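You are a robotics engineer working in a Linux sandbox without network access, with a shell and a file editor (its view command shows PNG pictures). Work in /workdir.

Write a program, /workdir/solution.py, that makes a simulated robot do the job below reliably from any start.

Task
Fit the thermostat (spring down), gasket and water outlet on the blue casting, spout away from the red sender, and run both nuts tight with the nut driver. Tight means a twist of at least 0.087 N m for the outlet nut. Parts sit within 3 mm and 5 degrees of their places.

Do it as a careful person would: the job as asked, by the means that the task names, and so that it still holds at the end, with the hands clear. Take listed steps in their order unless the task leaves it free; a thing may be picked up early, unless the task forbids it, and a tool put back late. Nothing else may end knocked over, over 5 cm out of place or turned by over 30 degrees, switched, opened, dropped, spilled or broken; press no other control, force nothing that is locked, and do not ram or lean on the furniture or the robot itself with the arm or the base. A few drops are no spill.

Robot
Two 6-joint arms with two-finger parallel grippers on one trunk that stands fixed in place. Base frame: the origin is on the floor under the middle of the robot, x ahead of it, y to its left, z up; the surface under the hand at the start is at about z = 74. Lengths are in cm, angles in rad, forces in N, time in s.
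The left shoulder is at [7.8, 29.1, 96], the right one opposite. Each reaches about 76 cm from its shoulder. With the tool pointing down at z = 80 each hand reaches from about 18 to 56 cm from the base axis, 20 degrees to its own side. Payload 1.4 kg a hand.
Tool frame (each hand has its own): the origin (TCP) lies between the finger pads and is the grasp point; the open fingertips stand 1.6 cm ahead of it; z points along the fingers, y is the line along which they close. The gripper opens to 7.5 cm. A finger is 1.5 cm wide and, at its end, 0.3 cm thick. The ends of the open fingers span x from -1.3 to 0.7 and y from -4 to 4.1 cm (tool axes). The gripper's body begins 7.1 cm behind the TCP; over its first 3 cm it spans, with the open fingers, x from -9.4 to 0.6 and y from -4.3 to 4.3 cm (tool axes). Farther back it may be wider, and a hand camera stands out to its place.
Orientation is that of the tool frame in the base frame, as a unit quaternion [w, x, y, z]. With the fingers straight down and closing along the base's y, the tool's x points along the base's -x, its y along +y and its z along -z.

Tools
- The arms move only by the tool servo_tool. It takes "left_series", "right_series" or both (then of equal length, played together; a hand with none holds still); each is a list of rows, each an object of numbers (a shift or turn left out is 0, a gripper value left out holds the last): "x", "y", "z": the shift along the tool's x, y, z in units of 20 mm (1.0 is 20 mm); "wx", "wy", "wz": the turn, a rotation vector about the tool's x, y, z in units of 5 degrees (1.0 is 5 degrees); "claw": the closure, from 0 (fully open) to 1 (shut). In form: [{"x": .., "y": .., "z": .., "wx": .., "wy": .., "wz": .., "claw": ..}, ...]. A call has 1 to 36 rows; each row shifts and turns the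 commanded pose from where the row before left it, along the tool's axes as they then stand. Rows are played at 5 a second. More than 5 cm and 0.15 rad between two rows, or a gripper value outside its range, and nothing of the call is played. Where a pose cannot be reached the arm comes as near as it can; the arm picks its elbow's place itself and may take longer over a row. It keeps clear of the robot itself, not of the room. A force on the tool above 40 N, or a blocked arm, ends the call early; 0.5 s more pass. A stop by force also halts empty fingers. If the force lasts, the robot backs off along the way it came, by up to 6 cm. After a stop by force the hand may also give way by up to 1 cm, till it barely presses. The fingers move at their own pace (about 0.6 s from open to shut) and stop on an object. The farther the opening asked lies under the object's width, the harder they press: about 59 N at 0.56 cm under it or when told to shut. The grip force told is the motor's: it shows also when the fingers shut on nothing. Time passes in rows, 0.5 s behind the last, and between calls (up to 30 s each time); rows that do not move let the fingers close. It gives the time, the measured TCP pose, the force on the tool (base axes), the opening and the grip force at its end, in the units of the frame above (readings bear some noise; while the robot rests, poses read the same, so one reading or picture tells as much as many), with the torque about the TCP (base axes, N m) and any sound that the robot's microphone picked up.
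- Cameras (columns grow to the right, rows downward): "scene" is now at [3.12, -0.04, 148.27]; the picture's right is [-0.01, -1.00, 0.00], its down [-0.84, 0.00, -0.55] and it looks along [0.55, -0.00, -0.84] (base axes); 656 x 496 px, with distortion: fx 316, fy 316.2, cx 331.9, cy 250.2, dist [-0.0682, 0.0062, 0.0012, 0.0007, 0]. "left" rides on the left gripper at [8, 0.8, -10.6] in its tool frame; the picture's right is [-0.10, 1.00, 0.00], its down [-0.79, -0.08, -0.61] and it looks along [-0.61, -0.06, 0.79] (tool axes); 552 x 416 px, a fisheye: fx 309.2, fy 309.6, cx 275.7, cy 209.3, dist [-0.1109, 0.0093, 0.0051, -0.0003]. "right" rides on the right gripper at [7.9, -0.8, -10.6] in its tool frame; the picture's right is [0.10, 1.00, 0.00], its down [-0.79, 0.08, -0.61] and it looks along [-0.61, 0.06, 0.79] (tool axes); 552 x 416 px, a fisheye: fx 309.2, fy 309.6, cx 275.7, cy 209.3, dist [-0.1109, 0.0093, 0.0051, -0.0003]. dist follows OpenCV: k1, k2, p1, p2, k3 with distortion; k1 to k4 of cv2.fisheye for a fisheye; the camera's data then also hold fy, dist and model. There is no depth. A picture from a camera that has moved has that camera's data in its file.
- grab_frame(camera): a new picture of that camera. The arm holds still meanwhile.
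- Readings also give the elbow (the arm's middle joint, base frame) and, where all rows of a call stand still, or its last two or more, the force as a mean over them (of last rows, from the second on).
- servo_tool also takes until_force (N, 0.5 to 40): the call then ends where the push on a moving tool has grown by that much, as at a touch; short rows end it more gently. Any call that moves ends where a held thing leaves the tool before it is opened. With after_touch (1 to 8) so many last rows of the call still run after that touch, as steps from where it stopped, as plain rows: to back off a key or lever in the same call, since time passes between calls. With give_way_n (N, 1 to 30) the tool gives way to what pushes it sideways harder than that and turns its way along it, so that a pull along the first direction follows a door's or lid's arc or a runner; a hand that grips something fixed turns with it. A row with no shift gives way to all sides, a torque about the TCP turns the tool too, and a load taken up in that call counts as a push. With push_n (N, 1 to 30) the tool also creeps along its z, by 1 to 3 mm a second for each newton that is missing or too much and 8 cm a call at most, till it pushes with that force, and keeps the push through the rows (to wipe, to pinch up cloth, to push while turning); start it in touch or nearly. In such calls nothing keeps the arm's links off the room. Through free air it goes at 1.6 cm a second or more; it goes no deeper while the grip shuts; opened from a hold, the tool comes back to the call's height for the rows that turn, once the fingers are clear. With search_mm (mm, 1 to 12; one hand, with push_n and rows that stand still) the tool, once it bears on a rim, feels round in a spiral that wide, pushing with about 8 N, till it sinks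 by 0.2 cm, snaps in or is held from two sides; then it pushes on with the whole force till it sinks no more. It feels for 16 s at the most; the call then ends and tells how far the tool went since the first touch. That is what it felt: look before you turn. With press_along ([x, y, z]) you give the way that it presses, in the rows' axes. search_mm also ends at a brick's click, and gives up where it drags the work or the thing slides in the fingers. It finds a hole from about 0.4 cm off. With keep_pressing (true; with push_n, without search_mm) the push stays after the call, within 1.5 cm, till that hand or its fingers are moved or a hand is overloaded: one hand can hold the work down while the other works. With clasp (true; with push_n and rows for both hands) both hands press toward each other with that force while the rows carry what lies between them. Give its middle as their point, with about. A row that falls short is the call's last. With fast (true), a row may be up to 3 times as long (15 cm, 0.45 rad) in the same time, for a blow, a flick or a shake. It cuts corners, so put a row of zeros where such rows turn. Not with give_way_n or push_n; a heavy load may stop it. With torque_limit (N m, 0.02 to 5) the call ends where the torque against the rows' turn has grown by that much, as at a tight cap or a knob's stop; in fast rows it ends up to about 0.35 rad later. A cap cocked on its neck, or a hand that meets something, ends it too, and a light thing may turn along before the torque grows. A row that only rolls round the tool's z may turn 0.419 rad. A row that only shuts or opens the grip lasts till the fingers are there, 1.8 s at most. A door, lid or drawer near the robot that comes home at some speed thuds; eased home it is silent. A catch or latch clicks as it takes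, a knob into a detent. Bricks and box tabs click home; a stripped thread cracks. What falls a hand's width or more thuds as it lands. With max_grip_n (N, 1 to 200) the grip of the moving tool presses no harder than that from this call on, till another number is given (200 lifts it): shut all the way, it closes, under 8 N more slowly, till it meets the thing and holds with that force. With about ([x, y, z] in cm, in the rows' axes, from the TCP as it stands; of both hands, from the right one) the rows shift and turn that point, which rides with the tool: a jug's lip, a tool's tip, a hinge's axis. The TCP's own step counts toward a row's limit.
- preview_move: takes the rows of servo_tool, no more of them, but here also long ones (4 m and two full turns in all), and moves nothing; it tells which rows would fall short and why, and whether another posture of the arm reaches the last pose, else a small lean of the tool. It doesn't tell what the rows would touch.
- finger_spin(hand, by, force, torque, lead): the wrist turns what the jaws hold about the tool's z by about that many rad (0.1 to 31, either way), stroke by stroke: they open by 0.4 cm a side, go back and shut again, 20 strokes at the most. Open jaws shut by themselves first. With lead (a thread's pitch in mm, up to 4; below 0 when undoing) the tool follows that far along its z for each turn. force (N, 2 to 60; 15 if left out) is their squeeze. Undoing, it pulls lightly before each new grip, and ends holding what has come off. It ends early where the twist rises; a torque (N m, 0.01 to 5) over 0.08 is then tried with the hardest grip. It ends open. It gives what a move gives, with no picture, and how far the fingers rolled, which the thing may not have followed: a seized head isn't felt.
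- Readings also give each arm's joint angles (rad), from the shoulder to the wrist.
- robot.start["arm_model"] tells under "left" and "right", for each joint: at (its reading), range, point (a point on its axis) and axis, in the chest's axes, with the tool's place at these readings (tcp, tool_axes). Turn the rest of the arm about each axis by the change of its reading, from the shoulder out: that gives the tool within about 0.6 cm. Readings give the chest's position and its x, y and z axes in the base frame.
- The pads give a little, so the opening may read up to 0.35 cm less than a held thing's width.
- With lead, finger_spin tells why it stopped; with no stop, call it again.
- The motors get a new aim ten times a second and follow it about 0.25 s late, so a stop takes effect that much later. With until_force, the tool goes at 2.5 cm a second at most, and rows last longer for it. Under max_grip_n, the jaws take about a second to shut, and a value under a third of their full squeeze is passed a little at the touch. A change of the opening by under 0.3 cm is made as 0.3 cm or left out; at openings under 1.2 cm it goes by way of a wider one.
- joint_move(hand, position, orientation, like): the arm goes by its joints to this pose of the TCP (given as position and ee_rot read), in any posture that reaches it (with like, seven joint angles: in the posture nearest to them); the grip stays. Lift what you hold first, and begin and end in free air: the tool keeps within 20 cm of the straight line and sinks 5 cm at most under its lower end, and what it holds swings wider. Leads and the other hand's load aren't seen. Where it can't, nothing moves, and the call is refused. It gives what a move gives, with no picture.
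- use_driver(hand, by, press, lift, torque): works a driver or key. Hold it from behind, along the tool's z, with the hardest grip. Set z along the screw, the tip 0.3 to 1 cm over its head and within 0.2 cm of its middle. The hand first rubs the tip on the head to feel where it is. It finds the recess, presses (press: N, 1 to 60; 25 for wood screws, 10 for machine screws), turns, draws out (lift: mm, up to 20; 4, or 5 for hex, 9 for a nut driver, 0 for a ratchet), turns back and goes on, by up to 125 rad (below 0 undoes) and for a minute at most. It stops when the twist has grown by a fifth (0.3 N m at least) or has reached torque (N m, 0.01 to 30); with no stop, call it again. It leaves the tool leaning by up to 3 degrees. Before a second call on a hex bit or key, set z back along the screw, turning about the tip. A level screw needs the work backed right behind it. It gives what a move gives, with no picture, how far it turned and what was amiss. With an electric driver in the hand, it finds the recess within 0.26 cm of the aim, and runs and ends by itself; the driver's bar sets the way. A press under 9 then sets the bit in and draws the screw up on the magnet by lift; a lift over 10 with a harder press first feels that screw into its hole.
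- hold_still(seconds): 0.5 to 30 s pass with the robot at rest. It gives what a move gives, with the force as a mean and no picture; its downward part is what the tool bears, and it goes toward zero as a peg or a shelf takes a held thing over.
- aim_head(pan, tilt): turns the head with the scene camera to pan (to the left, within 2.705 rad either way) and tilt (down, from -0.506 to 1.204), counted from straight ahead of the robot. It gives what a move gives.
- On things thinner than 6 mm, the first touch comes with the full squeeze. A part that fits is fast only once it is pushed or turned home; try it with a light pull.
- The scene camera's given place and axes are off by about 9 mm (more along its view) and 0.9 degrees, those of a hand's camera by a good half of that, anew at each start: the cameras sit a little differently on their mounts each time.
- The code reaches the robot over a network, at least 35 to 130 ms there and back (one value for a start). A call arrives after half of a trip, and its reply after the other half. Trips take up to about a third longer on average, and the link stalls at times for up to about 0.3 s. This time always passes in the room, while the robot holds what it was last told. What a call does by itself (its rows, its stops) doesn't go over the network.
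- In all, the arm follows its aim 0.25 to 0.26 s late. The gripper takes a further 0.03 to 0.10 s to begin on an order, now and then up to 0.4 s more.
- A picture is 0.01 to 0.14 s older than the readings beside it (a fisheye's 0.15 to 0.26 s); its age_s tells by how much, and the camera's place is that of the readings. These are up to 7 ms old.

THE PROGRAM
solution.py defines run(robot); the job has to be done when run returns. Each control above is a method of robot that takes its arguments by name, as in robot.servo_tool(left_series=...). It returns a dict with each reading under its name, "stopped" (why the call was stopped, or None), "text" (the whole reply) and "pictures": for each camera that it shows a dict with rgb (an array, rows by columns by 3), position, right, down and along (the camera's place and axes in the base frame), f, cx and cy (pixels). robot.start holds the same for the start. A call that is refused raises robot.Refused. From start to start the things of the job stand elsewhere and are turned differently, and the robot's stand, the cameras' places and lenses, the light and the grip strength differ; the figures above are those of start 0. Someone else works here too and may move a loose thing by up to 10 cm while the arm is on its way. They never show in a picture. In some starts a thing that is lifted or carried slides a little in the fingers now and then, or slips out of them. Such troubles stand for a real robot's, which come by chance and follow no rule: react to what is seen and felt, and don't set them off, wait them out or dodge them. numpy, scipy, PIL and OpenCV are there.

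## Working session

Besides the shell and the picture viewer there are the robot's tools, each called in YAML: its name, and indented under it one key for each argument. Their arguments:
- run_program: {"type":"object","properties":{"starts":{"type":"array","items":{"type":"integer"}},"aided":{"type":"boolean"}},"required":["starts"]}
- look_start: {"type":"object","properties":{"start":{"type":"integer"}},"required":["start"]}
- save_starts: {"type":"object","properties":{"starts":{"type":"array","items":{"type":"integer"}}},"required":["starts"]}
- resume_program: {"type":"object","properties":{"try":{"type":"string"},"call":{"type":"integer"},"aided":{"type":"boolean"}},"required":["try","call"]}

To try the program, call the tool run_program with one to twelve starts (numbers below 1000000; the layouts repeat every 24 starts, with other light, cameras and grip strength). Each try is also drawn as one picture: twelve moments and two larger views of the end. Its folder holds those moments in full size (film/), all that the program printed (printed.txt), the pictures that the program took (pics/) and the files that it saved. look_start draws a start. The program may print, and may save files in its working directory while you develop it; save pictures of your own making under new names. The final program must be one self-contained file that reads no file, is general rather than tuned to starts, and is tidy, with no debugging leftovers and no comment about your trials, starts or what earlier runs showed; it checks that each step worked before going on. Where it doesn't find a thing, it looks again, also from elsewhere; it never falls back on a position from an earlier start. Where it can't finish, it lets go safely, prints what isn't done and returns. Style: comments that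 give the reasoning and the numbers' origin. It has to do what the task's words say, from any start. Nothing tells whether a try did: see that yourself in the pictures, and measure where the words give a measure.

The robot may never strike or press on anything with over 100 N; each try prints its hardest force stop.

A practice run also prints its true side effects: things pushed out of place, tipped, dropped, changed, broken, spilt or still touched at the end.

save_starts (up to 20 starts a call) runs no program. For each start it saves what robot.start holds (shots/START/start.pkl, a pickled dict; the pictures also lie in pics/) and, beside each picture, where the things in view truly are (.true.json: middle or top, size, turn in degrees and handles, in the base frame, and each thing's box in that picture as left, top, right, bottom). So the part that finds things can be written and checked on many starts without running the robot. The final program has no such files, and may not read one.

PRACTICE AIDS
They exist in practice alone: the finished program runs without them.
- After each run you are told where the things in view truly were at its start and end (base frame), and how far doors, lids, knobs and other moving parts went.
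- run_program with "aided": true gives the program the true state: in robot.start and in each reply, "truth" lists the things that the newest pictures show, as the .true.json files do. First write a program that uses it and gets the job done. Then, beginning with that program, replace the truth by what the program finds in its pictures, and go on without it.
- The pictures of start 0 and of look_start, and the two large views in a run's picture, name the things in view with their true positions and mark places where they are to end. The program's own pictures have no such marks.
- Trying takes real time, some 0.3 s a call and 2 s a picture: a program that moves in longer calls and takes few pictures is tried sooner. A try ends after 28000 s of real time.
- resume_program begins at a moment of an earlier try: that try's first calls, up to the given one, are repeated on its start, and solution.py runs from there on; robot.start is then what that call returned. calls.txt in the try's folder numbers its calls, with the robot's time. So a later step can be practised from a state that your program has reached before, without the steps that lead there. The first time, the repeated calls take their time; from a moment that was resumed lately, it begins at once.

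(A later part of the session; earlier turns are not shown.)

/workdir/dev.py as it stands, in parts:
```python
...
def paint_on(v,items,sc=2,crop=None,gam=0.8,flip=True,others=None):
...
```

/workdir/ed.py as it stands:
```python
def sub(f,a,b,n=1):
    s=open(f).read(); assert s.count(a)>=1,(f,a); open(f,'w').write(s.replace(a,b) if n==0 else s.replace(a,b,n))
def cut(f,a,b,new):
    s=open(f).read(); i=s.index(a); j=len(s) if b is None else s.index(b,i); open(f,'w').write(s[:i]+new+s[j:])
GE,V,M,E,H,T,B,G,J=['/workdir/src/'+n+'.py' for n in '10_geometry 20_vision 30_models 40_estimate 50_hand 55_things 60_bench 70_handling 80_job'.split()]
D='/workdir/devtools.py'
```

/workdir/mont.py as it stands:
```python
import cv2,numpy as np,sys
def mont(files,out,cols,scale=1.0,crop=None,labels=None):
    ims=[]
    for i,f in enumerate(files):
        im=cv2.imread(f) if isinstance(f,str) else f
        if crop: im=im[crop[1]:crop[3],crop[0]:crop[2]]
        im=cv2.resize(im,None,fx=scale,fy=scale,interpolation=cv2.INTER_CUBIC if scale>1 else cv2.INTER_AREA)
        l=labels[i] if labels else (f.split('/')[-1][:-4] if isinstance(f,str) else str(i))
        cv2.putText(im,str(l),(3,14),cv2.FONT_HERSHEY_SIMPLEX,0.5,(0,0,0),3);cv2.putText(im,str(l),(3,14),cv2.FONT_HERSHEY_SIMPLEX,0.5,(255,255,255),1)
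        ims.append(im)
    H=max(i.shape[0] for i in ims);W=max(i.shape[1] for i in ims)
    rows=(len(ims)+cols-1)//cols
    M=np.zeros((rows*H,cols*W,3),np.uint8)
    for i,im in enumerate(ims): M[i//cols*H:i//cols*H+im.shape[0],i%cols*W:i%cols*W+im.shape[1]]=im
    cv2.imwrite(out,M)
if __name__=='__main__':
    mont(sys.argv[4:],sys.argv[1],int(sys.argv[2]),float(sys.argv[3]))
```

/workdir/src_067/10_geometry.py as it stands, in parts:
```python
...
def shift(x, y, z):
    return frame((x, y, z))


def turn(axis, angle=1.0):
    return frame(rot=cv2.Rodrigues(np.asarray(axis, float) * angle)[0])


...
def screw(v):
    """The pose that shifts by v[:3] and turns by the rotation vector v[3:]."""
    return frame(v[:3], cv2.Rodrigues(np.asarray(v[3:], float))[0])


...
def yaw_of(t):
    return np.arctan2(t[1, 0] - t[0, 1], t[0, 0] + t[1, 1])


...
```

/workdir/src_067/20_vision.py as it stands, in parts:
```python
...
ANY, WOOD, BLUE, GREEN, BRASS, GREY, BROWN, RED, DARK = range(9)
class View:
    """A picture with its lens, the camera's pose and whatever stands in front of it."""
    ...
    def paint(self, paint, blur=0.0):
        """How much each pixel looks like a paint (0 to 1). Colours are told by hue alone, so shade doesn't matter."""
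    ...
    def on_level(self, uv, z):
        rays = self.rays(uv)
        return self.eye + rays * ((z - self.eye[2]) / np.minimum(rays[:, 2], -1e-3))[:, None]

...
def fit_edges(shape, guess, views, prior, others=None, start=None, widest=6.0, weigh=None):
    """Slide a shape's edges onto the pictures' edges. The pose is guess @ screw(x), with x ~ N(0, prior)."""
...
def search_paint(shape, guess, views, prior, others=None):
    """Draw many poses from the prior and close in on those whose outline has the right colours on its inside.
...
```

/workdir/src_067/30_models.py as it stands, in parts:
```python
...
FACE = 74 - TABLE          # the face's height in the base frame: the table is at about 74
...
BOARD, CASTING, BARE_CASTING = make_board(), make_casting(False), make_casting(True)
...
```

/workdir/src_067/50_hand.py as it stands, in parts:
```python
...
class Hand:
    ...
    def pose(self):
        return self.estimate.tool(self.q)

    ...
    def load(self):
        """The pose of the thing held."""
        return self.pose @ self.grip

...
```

```bash
cd /workdir; cat src/60_bench.py; cat dev.py
```

```text
# ---------------------------------------------------------------- the bench: where things are, and getting about

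# Places that the hand cameras are pointed at to see the whole bench; the later ones only when something is missing.
SURVEY = [(-9, 4), (-9, 21), (6, 6), (-9, -4), (-9, -21), (7, -16)]
OUTSKIRTS = [(10, -4), (8, 22), (8, -27), (-19, 12), (-19, -12), (-12, 34), (-12, -34)]
# Long moves stay above the tallest loose thing, since any of them may have been moved.
LOOSE_ZONE = Shape().solid(box((-30, 21), (-45, 45), (TABLE, 3.2)))


class Bench:
    """Both hands, where everything is, and moving among it."""

    def __init__(self, robot):
        self.robot = robot
        self.hands = [Hand(robot, 'left'), Hand(robot, 'right')]
        self.things = make_things()
        self.thermostat, self.gasket, self.outlet, self.driver, *self.nuts = self.things
        self.room = Shape()
        self.blind = 0        # pictures in a row that did not show the board in its place

    def other(self, hand):
        return self.hands[hand is self.hands[0]]

    def holder(self, thing):
        return next((hand for hand in self.hands if hand.held is thing), None)

    def loose(self, but=()):
        for hand in self.hands:
            if hand.held:
                hand.held.pose = hand.load
        return sum((t.shape.placed(t.pose) for t in self.things if t.pose is not None and not t.fitted and t not in but), Shape())

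    def scenery(self):
        """What stays put: the cameras find their own place by it."""
        fitted = [t.shape.placed(t.pose) for t in self.things if t.fitted]
        return sum(fitted, BOARD + (CASTING if fitted else BARE_CASTING))

    def all_but(self, *things):
        rest = [t.shape.placed(t.pose) for t in self.things if t.fitted and t not in things]
        return sum(rest, self.loose(things) + BOARD + CASTING)

    # -- finding things

    def find_board(self):
        """Find the board by the blue casting in the head's picture, and start the arms' estimates from it."""
        for hand in self.hands:
            if hand.estimate.foot is None:
                hand.swing([hand.rest])
            else:
                self.park(hand)
        for pan, tilt in ((0, 1.0), (0.4, 0.9), (-0.4, 0.9), (0, 1.15)):
            self.robot.aim_head(pan=pan, tilt=tilt)
            view = View(self.robot.grab_frame(camera='scene')['pictures']['scene'])
            _, _, stats, middles = cv2.connectedComponentsWithStats((view.paint(BLUE, 2.0) > 0.5).astype(np.uint8))
            found = []
            for pixels, uv in zip(stats[1:, 4], middles[1:]):
                p = view.on_level(uv, FACE - 2.5)[0]
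                # From the head the casting covers about 150 square cm.
                if 40 < pixels * (np.linalg.norm(p - view.eye) / view.focal[0]) ** 2 < 400 and np.hypot(*p[:2]) < 80:
                    for yaw in (0, -0.3, 0.3):
                        guess = shift(p[0] + 1.5, p[1], FACE) @ turn(Z, yaw)
                        guess = guess @ screw(search_paint(self.scenery(), guess, [view], [2, 2, 0.3, 0.01, 0.01, 0.12])[0])
                        found.append(fit_edges(self.scenery(), guess, [view], [1, 1, 1, 0.02, 0.02, 0.03], widest=3))
            best = max(found, key=lambda fit: fit.merit, default=None)
            if best and best.merit > 0.5:
                break
        else:
            raise Failed('the blue casting was not found')
        # The head's view is least sure along its own direction, so slide along that to the known height.
        place = view.on_level(view.pixels(best.pose[:3, 3]), FACE)[0]
        board = frame((place + [*best.pose[:2, 3], FACE]) / 2) @ turn(Z, yaw_of(best.pose))
        for hand in self.hands:
            hand.estimate.place(board)
        self.blind = 0
        # The table, the instruction leaflet behind the board, and the robot's own beam.
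        self.room = Shape().solid(box((-60, 60), (-90, 90), (TABLE - 9, TABLE))).solid(box((20.7, 40), (-23, 23), (TABLE, 25)))
        self.room += Shape().solid(box((0, 17), (-45, 45), (74, 93))).placed(inv(board))

    def look(self, hand):
        view = hand.look(self.scenery(), self.loose())
        self.blind = 0 if view.fit else self.blind + view.strange
        if self.blind > 1:
            raise Failed('the board is not where it was')
        return view

    def look_at(self, hand, point, unlike=None):
        """Go to where a point shows 17 cm beyond the fingertips, if need be well away from an earlier view; take a picture."""
        towards = point - apply(hand.estimate.base(), hand.arm.root)
        aside, lean = (a.ravel() for a in np.meshgrid(degrees(-45, 46, 15), degrees(0, 61, 7.5)))
        poses = np.array([tool_pose(point, np.arctan2(towards[1], towards[0]) + a, b) @ shift(3, 0, -17)
                          for a, b in zip(aside, lean)])
        cost = self.costs(hand, poses, WIDEST, self.room + LOOSE_ZONE, 0) + aside ** 2 + 2 * lean ** 2
        if unlike:
            cost -= 0.15 * np.linalg.norm((poses @ hand.mount)[:, :3, 3] - unlike.eye, axis=1).clip(0, 14)
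        if np.isinf(cost.min()):
            return None
        self.go(hand, poses[cost.argmin()], WIDEST)
        return self.look(hand)

    def look_from_afar(self, point, unlike=None):
        """The same, with the nearer hand that can."""
        hands = sorted(self.hands, key=lambda hand: np.linalg.norm(apply(hand.estimate.base(), hand.arm.root) - point))
        return self.look_at(hands[0], point, unlike) or self.look_at(hands[1], point, unlike)

    def survey(self):
        views = [self.look_at(self.hands[y < 0], np.array([x, y, BOARD_TOP])) for x, y in SURVEY]
        for thing in (self.driver, self.gasket, self.thermostat, self.outlet, *self.nuts):
            self.spot(thing, [view for view in views if view and view.fit])

    def spot(self, thing, views):
        """Find a thing in new pictures, wherever it lies; says whether they show it."""
        others, taken, before = self.all_but(thing), self.loose([thing]), thing.pose
        # The casting's face and bolts are as grey as the outlet; otherwise only things of the same paint mislead.
        masked = others if thing.paint == GREY else taken + others.of_paint(thing.paint)
        guesses = sorted((g for view in views for g in thing.guesses(view, masked, others)), key=lambda g: -g[0])
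        guesses = [pose for score, pose in guesses if score > 0.1 and taken.clearance(apply(pose, thing.middle)) > 0]
        known = [g for g in (before, thing.home) if g is not None]
        if thing is self.driver and before is None:
            known += [thing.home @ turn(Z, a * DEG) for a in (-20, 20)]
        if thing is self.gasket and before is None:
            known.append(raised(thing.goal, STUD_TOP))
        if before is None and gap(thing.last, thing.goal)[0] < 6:
            known.append(frame(thing.goal[:3, 3]) @ turn(Z, yaw_of(thing.last) * (thing.slack[3] > 90)))
        fits = [fit_edges(thing.shape, g, views, spread(g, 0.1 + 0.15 * thing.size, 0.04, 0.01, 0.2), others, widest=4)
                for g in guesses[:10 if thing in self.nuts else 5] + known]

        def worth(fit):
            # Most things stand on the board or table, none inside them, and most stay where they were.
            lowest = min(apply(fit.pose, thing.corners), key=lambda p: p[2])
            sunk = lowest[2] < (BOARD_TOP if over_board(lowest) > 0.5 else TABLE) - 0.6
            stayed = before is not None and gap(fit.pose, before)[0] < 1.5
            return fit.merit + 0.03 * (abs(fit.pose[2, 2]) > 0.9) + 0.03 * (lowest[2] < BOARD_TOP + 0.2) + 0.1 * stayed - 0.3 * sunk

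        best = max(fits, default=None, key=worth)
        if best and not (thing is self.driver and tilt_of(best.pose) < 0.2) and (thing not in self.nuts or best.merit < 0.55):
            # It may lean on something, so free its height and tilt where that fits clearly better.
            tries = [(best.pose, 1, 3)] + [(g, 2.5, 16) for g in [best.pose] + known if best.merit < 0.6]
            free = max((locate(thing.shape, g, views, spread(g, 0.1 * thing.size * k, 0.15 * k, 0.08 * k, 0.1 * k), others, draws=n)
                        for g, k, n in tries), key=worth)
            best = free if free.merit > max(best.merit + 0.06, 0.65) and worth(free) > worth(best) - 0.1 else best
        if best is None or best.merit < 0.55:
            thing.pose = None
            return False
        stayed = before is not None and gap(thing.like(best.pose, before), before)[1] < 0.6
        thing.pose = thing.last = thing.like(best.pose, before) if stayed else best.pose
        return True

    def find(self, thing):
        """Look for a lost thing from one place after another, beginning where it was."""
        near = thing.last[:3, 3]
        places = sorted(SURVEY + OUTSKIRTS, key=lambda p: np.linalg.norm(p - near[:2]))
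        for point in [[*near[:2], min(near[2], 0)]] + [[*p, BOARD_TOP] for p in places]:
            view = self.look_from_afar(np.array(point))
            if view and view.fit and self.spot(thing, [view]):
                # If it leans on something, one picture leaves its distance open.
                seen, second = thing.pose, self.look_from_afar(apply(thing.pose, thing.middle), view)
                if second and second.fit and not self.spot(thing, [view, second]):
                    thing.pose = seen
                return
        raise Failed(f'the {thing.name} was not found')

    # -- getting about

    def clearances(self, poses, balls, obstacles):
        parts = np.array_split(np.asarray(poses), len(poses) // 200 + 1)
        return np.concatenate([(obstacles.clearance(spread_out(part, balls)) - balls[:, 3]).min(1) for part in parts])

    def travel(self, hand, target, opening=None):
        """Swing the arm to a pose, over whatever is in the way."""
        balls = hand_balls(max(hand.opening, opening or 0))
        if hand.held:
            balls = np.vstack([balls, np.c_[apply(hand.grip, hand.held.balls[:, :3]), hand.held.balls[:, 3]]])
        obstacles = self.all_but(hand.held) + self.room

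        def above(pose, height):
            """Higher up the arm reaches less far, so draw back as well where needed."""
            back = unit((apply(hand.estimate.base(), hand.arm.root) - pose[:3, 3]) * [1, 1, 0])
            angles = hand.estimate.angles(np.array([frame(s * back + height * Z) @ pose for s in np.arange(0, height + 1)]))
            good = np.flatnonzero(hand.arm.room(angles) > 0.01)
            return [angles[good[0]]] if height > 0.5 and len(good) else []

        goal = hand.estimate.angles(target)
        if hand.arm.room(goal) < 0:
            raise Failed(f'a pose is out of the {hand.side} arm\'s reach')
        ends = np.array([hand.pose, target])
        needed = min(1.5, self.clearances(ends, balls, obstacles).min() - 0.1)
        least = np.zeros(2)
        if gap(*ends)[0] > 9:
            least = np.maximum(0, LOOSE_ZONE.solids[0][3][:, 2].max() + 1 - (spread_out(ends, balls)[..., 2] - balls[:, 3]).min(1))
        heights = sorted(((a, b) for a in (0, 4, 9, 15) for b in (0, 4, 9, 15)), key=sum)
        for a, b in [*(least + heights), *heights]:
            way = above(hand.pose, a) + above(target, b) + [goal]
            path = np.vstack([np.linspace(a, b, int(2 + 50 * abs(a - b).max())) for a, b in zip([hand.q] + way, way)])
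            if self.clearances([hand.estimate.tool(q) for q in path], balls, obstacles).min() >= needed:
                return hand.swing(way, opening)
        raise Failed(f'no free way for the {hand.side} arm')

    def park(self, hand):
        if abs(hand.q - hand.rest).max() > 0.1:
            self.travel(hand, hand.estimate.tool(hand.rest))

    def go(self, hand, target, opening=None):
        self.park(self.other(hand))
        self.travel(hand, target, opening)

    def costs(self, hand, poses, opening, obstacles, hover=3.0):
        """How awkward each tool pose is, with the way down to it; infinite where it can't be had."""
        shape, poses = poses.shape[:-2], poses.reshape(-1, 4, 4)
        cost = np.zeros(len(poses))
        for height in (0, hover):
            q = hand.estimate.angles(raised(poses, height))
            # A nearly straight elbow makes the hand's place uncertain.
            cost += np.where(hand.arm.room(q) > 0.06, 2 * np.maximum(0, 1.0 - q[:, 2] - hand.arm.bend) ** 2
                             + 0.03 * q[:, 5] ** 2 + 0.05 * q[:, 4] ** 2, np.inf)
        # Fingers that point upward or along the table are never of use.
        usable, free = np.isfinite(cost) & (poses[:, 2, 2] < -0.15), np.full(len(poses), -1.0)
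        openings = np.broadcast_to(opening, shape).ravel()
        for opening in np.unique(openings[usable]):
            good, balls = usable & (openings == opening), hand_balls(opening)
            unlike, back = np.unique(poses[good].round(3), axis=0, return_inverse=True)
            free[good] = np.minimum(*[self.clearances(raised(unlike, h), balls, obstacles) for h in (0.35, hover)])[back.ravel()]
        return (cost + np.where(free > 0.1, 2 * np.maximum(0, 0.45 - free), np.inf)).reshape(shape)
import glob,pickle,sys,time,json,os
for f in sorted(glob.glob('/workdir/src/[0-8]*.py')): exec(compile(open(f).read(),f,'exec'))
from mont import mont
np.set_printoptions(precision=3,suppress=True,linewidth=170)
def rd(r,h):
    q=r[h+'_ee_rot']; return frame(r[h+'_position'],Rotation.from_quat([q[1],q[2],q[3],q[0]]).as_matrix())
def paint_on(v,items,sc=2,crop=None,gam=0.8,flip=True,others=None):
    im=(255*(v.rgb[...,::-1]/255.)**gam).astype(np.uint8)
    im=cv2.resize(im,None,fx=sc,fy=sc,interpolation=cv2.INTER_CUBIC)
    for shape,t in items:
        e=v.edges_of(shape,t,others)
        if not len(e): continue
        uv,n=v.normals(e,t); o,s=v.steps(uv,n,e[:,16],2); ok=(s*np.exp(-.5*(o/.7)**2)).max(1)>0.3
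        for u,k in zip(uv,ok): cv2.circle(im,tuple(int(a) for a in ((u+.5)*sc-.5)*8),int(8*max(.6,sc/4)),(0,255,0) if k else (0,0,255),-1,cv2.LINE_AA,3)
    if crop is not None:
        c,r=crop; c=(np.array(c)*sc).astype(int); r=int(r*sc); im=cv2.copyMakeBorder(im,r,r,r,r,0); c=np.clip(c,0,np.array(im.shape[1::-1])-2*r); im=im[c[1]:c[1]+2*r,c[0]:c[0]+2*r]
    return im[::-1,::-1].copy() if flip and v.fisheye else im
exec(compile(open('/workdir/devtools.py').read(),'devtools','exec'))
def true_poses(truth,origin):
    out=[]
    for t in truth:
        c=np.array(t['centre'])-origin; yaw=(t['yaw']+90)*DEG; n=t['name']
        if 'wax' in n: out.append(('thermostat',frame(c+[0,0,.7]),t['tilt']))
        elif n=='water outlet': out.append(('outlet',frame(c-[0,0,3.7])@turn(Z,yaw)@shift(-1.15,0,0),t['tilt']))
        elif n=='outlet nut': out.append(('nut',frame(c)@turn(Z,yaw),t['tilt']))
        elif 'gasket' in n: out.append(('gasket',frame(c-[0,0,.1])@turn(Z,yaw),t['tilt']))
        elif 'driver' in n: out.append(('nut driver',frame(c-[0,0,4.9])@turn(Z,yaw),t['tilt']))
    return out
def surveys(pat='runs/023_*'):
    for d in sorted(glob.glob(pat),key=lambda s:int(s.split('start')[1])):
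        if os.path.exists(d+'/survey.pkl'):
            b,vs,tr,o=undump(d+'/survey.pkl')
            for v in vs: v.rgb=v.rgb.astype(np.float32)
            th={}
            for t in tr:
                for k in t: th[k['name'],tuple(k['centre'])]=k
            yield d.split('start')[1],b,vs,true_poses(th.values(),o)
def pic_of(run,call):
    calls=[int(l.split()[0]) for l in open(run+'/calls.txt') if 'grab_frame' in l]
    files=[f for f in sorted(glob.glob(run+'/pics/*.png'),key=lambda s:int(os.path.basename(s).split('_')[0])) if '/000_' not in f]
    f=files[calls.index(call)]; d=json.load(open(f[:-3]+'json')); d['rgb']=cv2.imread(f)[...,::-1].copy()
    return f.split('_')[-1][:-4],d
class Fake:
    calls=0
    def __init__(s,run): s.run=run
    def grab_frame(s,camera):
        side,d=pic_of(s.run,s.calls); assert side==camera; return {'pictures':{side:d}}
def relook(job,run,call,opening=None):
    fake=Fake(run); fake.calls=call; side,_=pic_of(run,call); h=job.hands[side=='right']; h.robot=fake
    if opening is not None: h.opening=opening
    return h,job.look(h)
```

```bash
cd /workdir; cat > t_b.py <<'EOF'
from dev import *
def pic(f):
    d=json.load(open(f[:-3]+'json')); d['rgb']=cv2.imread(f)[...,::-1].copy(); return d
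def board(view,verbose=True):
    sc=BOARD+BARE_CASTING
    _, _, stats, middles = cv2.connectedComponentsWithStats((view.paint(BLUE, 2.0) > 0.5).astype(np.uint8))
    found=[]
    for pixels, uv in zip(stats[1:, 4], middles[1:]):
        p = view.on_level(uv, FACE - 2.5)[0]
        area=pixels * (np.linalg.norm(p - view.eye) / view.focal[0]) ** 2
        if verbose and area>10: print('  patch',area,p)
        if 40 < area < 400 and np.hypot(*p[:2]) < 80:
            for yaw in (0, -0.3, 0.3):
                guess = shift(p[0] + 1.5, p[1], FACE) @ turn(Z, yaw)
                guess = guess @ screw(search_paint(sc, guess, [view], [2, 2, 0.3, 0.01, 0.01, 0.12])[0])
                found.append(fit_edges(sc, guess, [view], [1, 1, 1, 0.02, 0.02, 0.03], widest=3))
                if verbose: print('   ',yaw,found[-1].merit,found[-1].share,found[-1].count,found[-1].pose[:3,3],yaw_of(found[-1].pose))
    return max(found, key=lambda fit: fit.merit, default=None)
if __name__=='__main__':
    ims=[]
    for f in sys.argv[1:]:
        v=View(pic(f)); print(f); b=board(v)
        ims.append(paint_on(v,[(BOARD+BARE_CASTING,b.pose)] if b else [],sc=1))
        ims.append(cv2.cvtColor((255*v.paint(BLUE)).astype(np.uint8),cv2.COLOR_GRAY2BGR)//2+(np.dstack([0*v.paint(WOOD),0*v.paint(WOOD),127*v.paint(WOOD)])).astype(np.uint8))
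    cv2.imwrite('m.png',np.vstack([np.hstack(ims[i:i+2]) for i in range(0,len(ims),2)]))
EOF
python t_b.py runs/068_start146/pics/005_scene.png runs/068_start146/pics/007_scene.png; grep -n "BARE_WOOD" -B2 -A5 src/30_models.py src/50_hand.py src/40_estimate.py | head -120
```

```text
runs/068_start146/pics/005_scene.png
  patch 24.317098977753453 [ 196.38 -143.01   78.5 ]
  patch 10.514177240142137 [ 184.53 -133.3    78.5 ]
  patch 17.888216054605312 [49.35 -0.11 78.5 ]
  patch 31.2871573824642 [45.18 -4.49 78.5 ]
  patch 24.169389705640288 [44.6   4.04 78.5 ]
runs/068_start146/pics/007_scene.png
  patch 20.24532598933595 [50.23 -0.11 78.5 ]
  patch 27.15054993212037 [45.47  4.15 78.5 ]
  patch 35.904265399393154 [46.03 -4.45 78.5 ]
  patch 22.233991299812928 [-7.36 74.31 78.5 ]
src/30_models.py-133-THERMOSTAT, GASKET, OUTLET, NUT, DRIVER = make_thermostat(), make_gasket(), make_outlet(), make_nut(), make_driver(BRASS)
src/30_models.py-134-PALM = make_palm()
src/30_models.py:135:BARE_WOOD = box(np.arange(-7, 19), np.arange(-32, 33, 2), [BOARD_TOP + 0.05])
--
src/50_hand.py-211-        view.screen = (make_fingers(self.opening) + PALM).placed(inv(self.estimate.mount()))
src/50_hand.py-212-        view.pose = self.camera()
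src/50_hand.py:213:        cast = None if self.held else view.cast(BARE_WOOD[~(CASTING + others).hides(BARE_WOOD, view.eye)])
src/50_hand.py-214-        self.casts += [] if cast is None else [cast]
src/50_hand.py-215-        view.balance = np.median(self.casts or [np.ones(3)], axis=0).astype(np.float32)
src/50_hand.py-216-
src/50_hand.py-217-        def measure(prior):
src/50_hand.py-218-            # What is near the fingers counts most: errors of the lens then shift both alike.
```

View /workdir/m.png

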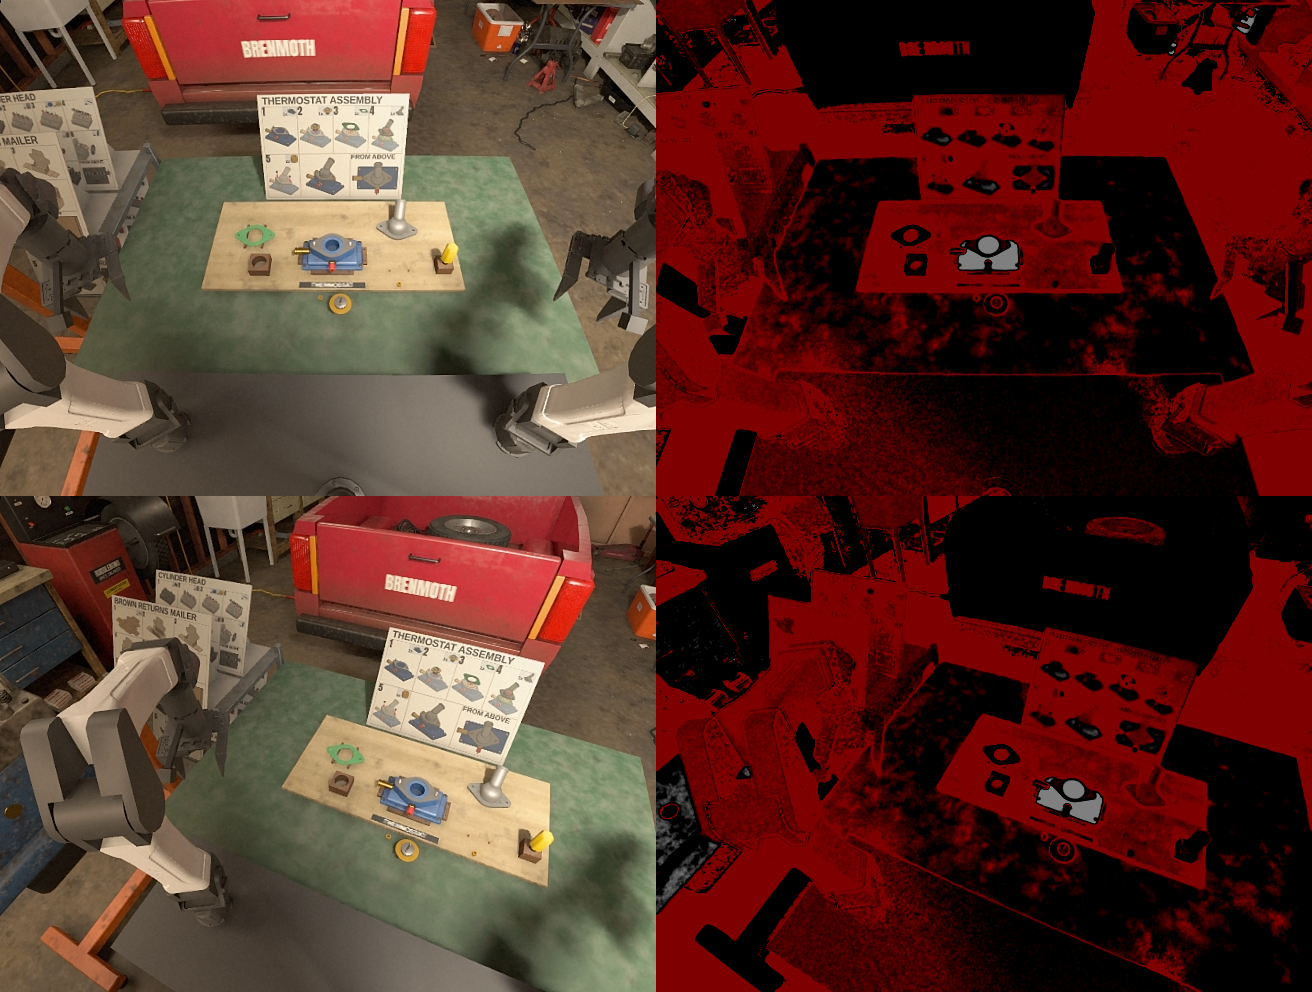

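```bash
cd /workdir; python - <<'EOF'
import cv2,numpy as np
a=cv2.imread('runs/068_start146/pics/000_scene.png'); b=cv2.imread('runs/068_start146/pics/005_scene.png')
cv2.imwrite('m.png',np.vstack([cv2.resize(i[170:340,180:490],None,fx=3,fy=3,interpolation=cv2.INTER_CUBIC) for i in (a,b)]))
EOF
ls shots | head -50; ls runs/*/pics/*scene.png | wc -l; cat runs/068_start146/calls.txt | cut -c1-150
```

```text
0
1
10
11
12
13
14
15
16
17
18
19
2
20
21
22
23
24
25
26
27
3
4
48
49
5
6
7
8
9
309
1 5.4 s servo_tool
2 7.4 s servo_tool
3 8.6 s aim_head
4 8.6 s grab_frame
5 10.0 s aim_head
6 10.0 s grab_frame
7 11.7 s aim_head
8 11.7 s grab_frame
9 13.1 s aim_head
10 13.1 s grab_frame
```

View /workdir/m.png

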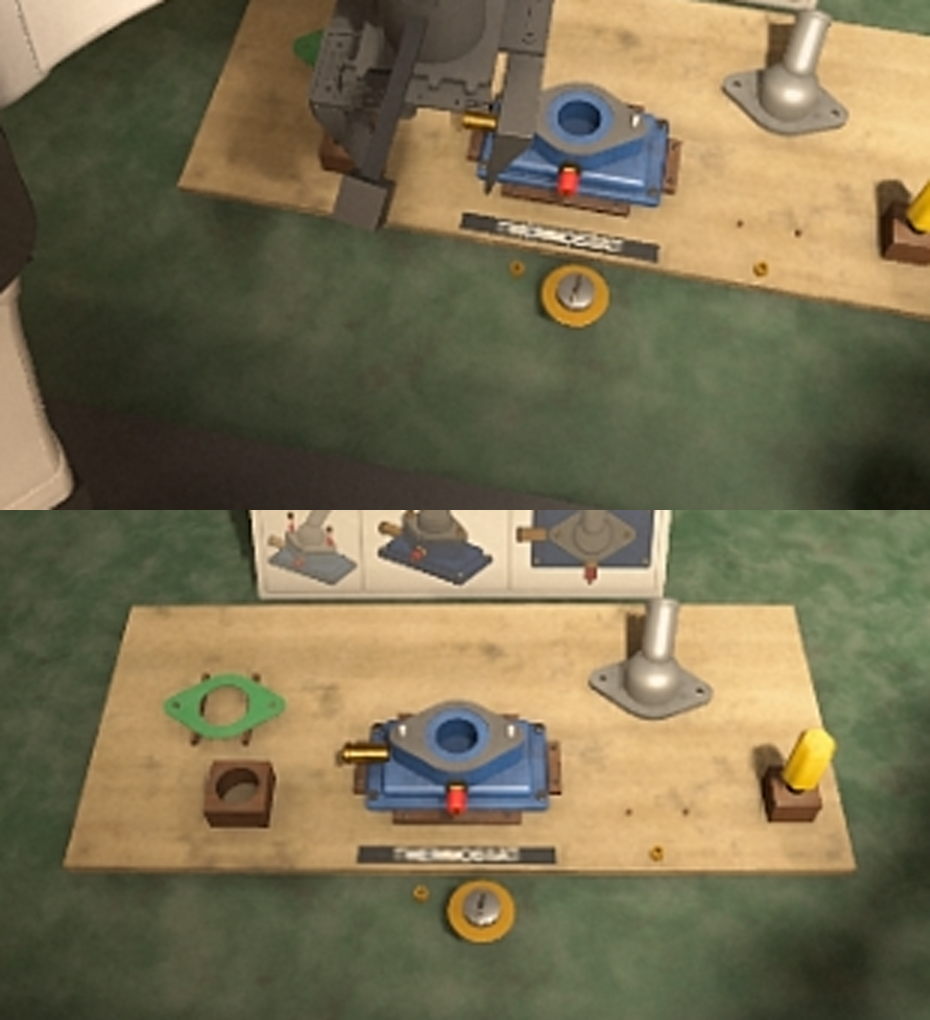

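```bash
cd /workdir; cat > t_b2.py <<'EOF'
from t_b import *
fs=sorted(f for f in glob.glob('runs/*/pics/*scene.png') if '/000_' not in f)
seen=set(); rows=[]
for f in fs:
    st=f.split('start')[1].split('/')[0]
    if st in seen: continue
    seen.add(st)
    v=View(pic(f))
    out=[]
    for close in (0,15):
        m=(v.paint(BLUE,2.0)>0.5).astype(np.uint8)
        if close: m=cv2.morphologyEx(m,cv2.MORPH_CLOSE,np.ones((close,close),np.uint8))
        _,_,stats,mid=cv2.connectedComponentsWithStats(m)
        A=[]
        for px,uv in zip(stats[1:,4],mid[1:]):
            p=v.on_level(uv,FACE-2.5)[0]
            a=px*(np.linalg.norm(p-v.eye)/v.focal[0])**2
            if np.hypot(*p[:2])<80 and a>15: A.append(round(a))
        out.append(sorted(A)[::-1])
    rows.append((st,out))
rows.sort(key=lambda r:r[1][0][:1])
for r in rows[:15]+rows[-12:]: print(r)
print(len(rows))
EOF
python t_b2.py
```

```text
('146', [[31, 24, 18], [91]])
('66', [[59, 20], [96]])
('1', [[64, 21], [101]])
('9', [[64, 22], [101]])
('142', [[64, 22], [102]])
('8', [[65, 22], [102]])
('132', [[67, 23], [106]])
('106', [[69, 23], [108, 16]])
('137', [[69, 24], [115]])
('111', [[72, 24], [112, 15]])
('107', [[87], [106]])
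('122', [[87], [98]])
('59', [[88], [101]])
('100', [[89], [102]])
('129', [[89], [101]])
('112', [[102, 18, 18, 17], [120, 76, 25, 17]])
('113', [[102, 19], [123, 27]])
('3', [[103, 20, 18], [118, 80, 26]])
('7', [[103, 90], [109, 106, 15]])
('30', [[103, 16, 16], [124, 22, 21, 21]])
('33', [[103, 20, 18], [117, 77, 25]])
('45', [[103, 23, 18], [118, 85, 25]])
('60', [[103, 22, 19], [125, 58, 27]])
('118', [[103, 24, 20], [119, 84, 28]])
('62', [[104, 19, 17], [121, 78, 24]])
('119', [[105, 17], [121, 43, 20]])
('121', [[155, 109, 30], [166, 121]])
89
```

```bash
cd /workdir; python - <<'EOF'
from ed import *
sub(B,"""            _, _, stats, middles = cv2.connectedComponentsWithStats((view.paint(BLUE, 2.0) > 0.5).astype(np.uint8))
""","""            # The grey face and the red sender cut the blue into pieces, so close it up.
            blue = cv2.morphologyEx((view.paint(BLUE, 2.0) > 0.5).astype(np.uint8), cv2.MORPH_CLOSE, np.ones((15, 15), np.uint8))
            _, _, stats, middles = cv2.connectedComponentsWithStats(blue)
""")
sub(B,"""                # From the head the casting covers about 150 square cm.
                if 40 < pixels""","""                # From the head the casting covers about 110 square cm.
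                if 30 < pixels""")
s=open('t_b.py').read()
s=s.replace("(view.paint(BLUE, 2.0) > 0.5).astype(np.uint8))","cv2.morphologyEx((view.paint(BLUE, 2.0) > 0.5).astype(np.uint8), cv2.MORPH_CLOSE, np.ones((15, 15), np.uint8)))").replace("if 40 < area","if 30 < area")
open('t_b.py','w').write(s)
EOF
cat > t_b3.py <<'EOF'
from t_b import *
fs=sorted(f for f in glob.glob('runs/*/pics/*scene.png') if '/000_' not in f)
seen=set(); rows=[]
for f in fs:
    st=f.split('start')[1].split('/')[0]
    if st in seen or int(st)<100: continue
    seen.add(st)
    d=pic(f); out=[]
    for g in ([1,1,1],[1.1,1,0.88],[0.9,1,1.1]):
        e=dict(d); e['rgb']=np.clip(d['rgb']*np.array(g),0,255).astype(np.uint8)
        b=board(View(e),False)
        out.append((round(float(b.merit),2),b.pose[:2,3].round(1).tolist()) if b else (0,None))
    print(st,out,flush=True)
EOF
time python t_b3.py
```

```text
100 [(0.73, [53.9, 12.3]), (0.67, [53.9, 12.4]), (0.71, [53.9, 12.3])]
101 [(0.77, [49.0, 6.4]), (0.64, [49.0, 6.4]), (0.43, [47.8, 5.6])]
102 [(0.79, [50.6, -0.6]), (0.71, [50.6, -0.6]), (0.7, [50.6, -0.6])]
103 [(0.79, [50.1, -8.3]), (0.83, [50.1, -8.3]), (0.46, [50.1, -8.3])]
104 [(0.83, [49.9, 8.6]), (0.71, [49.9, 8.6]), (0.75, [49.9, 8.6])]
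105 [(0.81, [49.0, 1.4]), (0.74, [49.0, 1.4]), (0.64, [49.1, 1.4])]
106 [(0.84, [51.3, 8.1]), (0.71, [51.3, 8.1]), (0.79, [51.3, 8.1])]
107 [(0.76, [49.5, -7.2]), (0.63, [49.5, -7.2]), (0.71, [49.6, -7.2])]
108 [(0.76, [49.4, 2.7]), (0.73, [49.4, 2.7]), (0.55, [49.4, 2.7])]
109 [(0.88, [49.0, 1.8]), (0.73, [48.9, 1.8]), (0.79, [49.0, 1.8])]
110 [(0.86, [49.9, 1.4]), (0.8, [49.9, 1.4]), (0.75, [49.9, 1.4])]
111 [(0.82, [50.7, 8.7]), (0.71, [50.6, 8.7]), (0.76, [50.7, 8.7])]
112 [(0.76, [49.8, -2.2]), (0.69, [49.7, -2.2]), (0.58, [49.8, -2.2])]
113 [(0.86, [50.1, -2.5]), (0.72, [50.1, -2.5]), (0.69, [50.1, -2.5])]
114 [(0.79, [50.3, 1.5]), (0.71, [50.3, 1.5]), (0.05, [16.4, -40.5])]
115 [(0.82, [49.0, 7.4]), (0.69, [49.0, 7.4]), (0.76, [49.0, 7.4])]
116 [(0.79, [49.8, -1.7]), (0.7, [49.8, -1.7]), (0.69, [49.8, -1.7])]
117 [(0.75, [51.6, 0.6]), (0.66, [51.6, 0.6]), (0.69, [51.6, 0.6])]
118 [(0.78, [49.3, -7.4]), (0.78, [49.3, -7.4]), (0.41, [49.3, -7.4])]
119 [(0.72, [47.3, 3.1]), (0.67, [47.3, 3.1]), (0.66, [47.3, 3.1])]
120 [(0.81, [55.6, 10.9]), (0.7, [55.5, 10.9]), (0.77, [55.6, 10.9])]
121 [(0.77, [48.4, 3.1]), (0.66, [48.4, 3.1]), (0, None)]
122 [(0.8, [49.2, 3.4]), (0.63, [48.5, 3.3]), (0.74, [49.1, 3.4])]
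123 [(0.77, [48.4, 1.4]), (0.65, [48.4, 1.4]), (0.7, [48.4, 1.4])]
124 [(0.8, [54.4, 13.1]), (0.78, [54.4, 13.1]), (0.75, [54.4, 13.1])]
125 [(0.84, [49.8, 6.9]), (0.76, [49.8, 6.9]), (0.78, [49.8, 6.9])]
126 [(0.81, [50.2, 2.7]), (0.78, [50.2, 2.7]), (0.75, [50.2, 2.7])]
127 [(0.8, [49.0, -8.3]), (0.62, [48.9, -8.3]), (0.76, [49.0, -8.3])]
128 [(0.82, [49.3, 7.6]), (0.73, [49.3, 7.6]), (0.77, [49.3, 7.6])]
129 [(0.76, [51.6, 1.2]), (0.67, [51.6, 1.2]), (0.72, [51.6, 1.2])]
130 [(0.83, [49.2, 6.3]), (0.76, [49.2, 6.3]), (0.78, [49.2, 6.3])]
131 [(0.75, [50.1, -7.9]), (0.68, [50.1, -7.9]), (0.69, [50.1, -8.0])]
132 [(0.85, [48.7, 3.2]), (0.75, [48.7, 3.2]), (0.78, [48.7, 3.2])]
133 [(0.79, [49.2, 3.1]), (0.69, [49.2, 3.1]), (0.74, [49.2, 3.1])]
134 [(0.68, [48.2, 2.3]), (0.36, [49.1, -0.4]), (0.71, [48.2, 2.3])]
135 [(0.83, [50.3, 6.9]), (0.74, [50.3, 6.9]), (0.79, [50.3, 6.9])]
136 [(0.84, [49.1, -2.1]), (0.75, [49.1, -2.1]), (0.78, [49.1, -2.1])]
137 [(0.81, [50.3, -3.4]), (0.68, [50.3, -3.3]), (0.77, [50.3, -3.4])]
138 [(0.75, [50.3, 1.5]), (0.71, [50.3, 1.5]), (0.68, [50.4, 1.5])]
139 [(0.8, [49.8, 8.3]), (0.71, [49.8, 8.3]), (0.71, [49.8, 8.3])]
140 [(0.82, [49.6, -2.8]), (0.47, [49.5, -2.9]), (0.79, [49.6, -2.8])]
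141 [(0.83, [50.2, 2.4]), (0.72, [50.2, 2.4]), (0.77, [50.2, 2.4])]
142 [(0.78, [50.8, -9.2]), (0.7, [50.8, -9.2]), (0.72, [50.8, -9.2])]
143 [(0.82, [48.8, 2.4]), (0.78, [48.8, 2.4]), (0.74, [48.8, 2.4])]
144 [(0.85, [54.1, 12.0]), (0.71, [54.1, 12.0]), (0.79, [54.1, 12.1])]
145 [(0.75, [48.6, 2.7]), (0.72, [48.6, 2.7]), (0.49, [48.6, 2.7])]
146 [(0.79, [49.4, -0.0]), (0.65, [48.9, -0.0]), (0.83, [49.4, -0.0])]
147 [(0.81, [48.7, 1.2]), (0.75, [48.6, 1.2]), (0.68, [48.7, 1.1])]
real	2m47.690s
user	5m11.792s
sys	0m7.679s
```

```bash
cd /workdir; for s in 140 143 139; do echo "== $s"; cat runs/068_start$s/printed.txt | head -20; grep -v "TEXT\|look jump" runs/068_start$s/log.txt | grep -n -i "see_nut\|drive\|FAIL\|not down\|made out" | cut -c1-220 | head -40; done
```

```text
== 140
Trying again, since the left arm was stopped: stopped in row 23 (left hand): the held thing left the tool; the commanded pose is now the measured one.
Trying again, since a nut is not down on the flange.
DONE
1:[17]  spot nut driver [ -3.49 -28.99  -5.51] y-2 t0.5 
28:  FAIL the left arm was stopped: stopped in row 23 (left hand): the held thing left the tool; the commanded pose is now the measured one
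93:[229]  plan nut driver right pen 0.0 lean 40 q [  -4.   14.   44. -101.    4.    3.] -> [ 30.  39. -18. -54.  32.  44.] goal
94:[231]  spot nut driver [ -3.51 -28.95  -5.53] y-6 t0.2 
95:[231]  plan nut driver right pen 0.0 lean 40 q [  -3.   14.   43. -101.    0.   -0.] -> [ 30.  39. -18. -54.  32.  44.] goal
98:[263]  pick nut driver True 2.71
103:[360]  drive 74 [0.07 0.07 0.07 0.08 0.12 0.03 0.08 0.07 0.11 0.16 0.33 0.7 ] open 2.71 2.74 2.77
106:[367]  see_nut [0.   4.6  1.34] y47 t0.0 
112:[462]  drive 73 [0.11 0.04 0.06 0.08 0.05 0.07 0.06 0.12 0.14 0.05 0.11 0.35] open 2.74 2.74 2.74
115:[469]  see_nut [ 0.   -4.6   1.55] y10 t0.0 
116:  FAIL a nut is not down on the flange
117:[473]  see_nut [ 0.   -4.6   1.39] y9 t0.0 
121:[484]  drive 2 [0.35 0.69] open 2.74 2.755 2.77
124:[491]  see_nut [ 0.   -4.6   1.36] y35 t0.0 
125:== 7 putting the nut driver back call 491 t=1352 real 3594
131:[507]  check nut driver [ -3.56 -28.92  -5.63] y-10 t1.6 m 0.78 
132:real 3711 cpu 160 {'cpu_costs': 16, 'cpu_travel': 4, 'cpu_look': 60, 'cpu_spot': 25, 'cpu_plan': 22, 'cpu_lift': 0, 'cpu_pick': 19, 'cpu_rub': 1, 'cpu_find': 5, 'cpu_hook_in': 12, 'cpu_see_nut': 6}
== 143
Trying again, since the nut can't be made out in the hand.
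Trying again, since the nut can't be made out in the hand.
DONE
1:[17]  spot nut driver [ -3.52 -29.    -5.48] y1 t0.4 
74:  FAIL the nut can't be made out in the hand
76:  FAIL the nut can't be made out in the hand
95:[224]  plan nut driver right pen 0.0 lean 50 q [   5.   15.   51. -118.   -2.   -6.] -> [ 33.  41. -15. -67.  34.  31.] goal
96:[226]  spot nut driver [ -3.49 -28.95  -5.53] y-9 t0.2 
97:[226]  plan nut driver right pen 0.0 lean 50 q [   8.   15.   51. -116.  -13.  -14.] -> [ 33.  41. -15. -67.  34.  32.] goal
100:[237]  pick nut driver True 2.7
106:[249]  see_nut [0.   4.6  1.91] y38 t0.0 
111:[344]  drive 73 [0.07 0.05 0.09 0.1  0.06 0.07 0.05 0.12 0.08 0.09 0.13 0.39] open 2.7 2.7 2.73
114:[351]  see_nut [0.   4.6  1.37] y17 t0.0 
120:[446]  drive 73 [0.06 0.07 0.1  0.04 0.06 0.07 0.06 0.06 0.06 0.09 0.12 0.37] open 2.7 2.73 2.73
123:[453]  see_nut [ 0.   -4.6   1.37] y17 t0.0 
124:== 7 putting the nut driver back call 453 t=1263 real 3678
130:[469]  check nut driver [ -3.52 -28.95  -5.69] y1 t2.5 m 0.83 
131:real 3802 cpu 158 {'cpu_costs': 14, 'cpu_travel': 3, 'cpu_look': 58, 'cpu_spot': 24, 'cpu_plan': 21, 'cpu_lift': 0, 'cpu_pick': 19, 'cpu_rub': 1, 'cpu_hook_in': 12, 'cpu_see_nut': 4}
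== 139
DONE
1:[17]  spot nut driver [ -3.56 -29.03  -5.51] y3 t0.6 
78:[180]  plan nut driver left pen 0.0 lean 60 q [-51.  62. -24. -95.  -5.  -2.] -> [-34.  25.  19. -87.  45.  36.] goal
79:[184]  spot nut driver [ -3.47 -29.08  -5.53] y-9 t0.2 
80:[184]  plan nut driver left pen 0.0 lean 60 q [-49.  63. -27. -93. -17.  -9.] -> [-34.  24.  19. -87.  45.  36.] goal
83:[202]  pick nut driver True 2.69
88:[297]  drive 73 [0.07 0.05 0.03 0.07 0.08 0.11 0.05 0.03 0.09 0.08 0.04 0.34] open 2.69 2.72 2.74
91:[304]  see_nut [0.   4.6  1.37] y17 t0.0 
98:[403]  drive 74 [0.05 0.07 0.03 0.05 0.09 0.11 0.06 0.1  0.06 0.16 0.32 0.68] open 2.69 2.72 2.77
101:[410]  see_nut [ 0.   -4.6   1.34] y42 t0.0 
102:== 7 putting the nut driver back call 410 t=1193 real 3336
108:[426]  check nut driver [ -3.58 -29.01  -5.51] y15 t1.5 m 0.84 
109:real 3465 cpu 134 {'cpu_costs': 11, 'cpu_travel': 4, 'cpu_look': 43, 'cpu_spot': 24, 'cpu_plan': 16, 'cpu_lift': 0, 'cpu_pick': 17, 'cpu_rub': 1, 'cpu_hook_in': 9, 'cpu_see_nut': 3}
```

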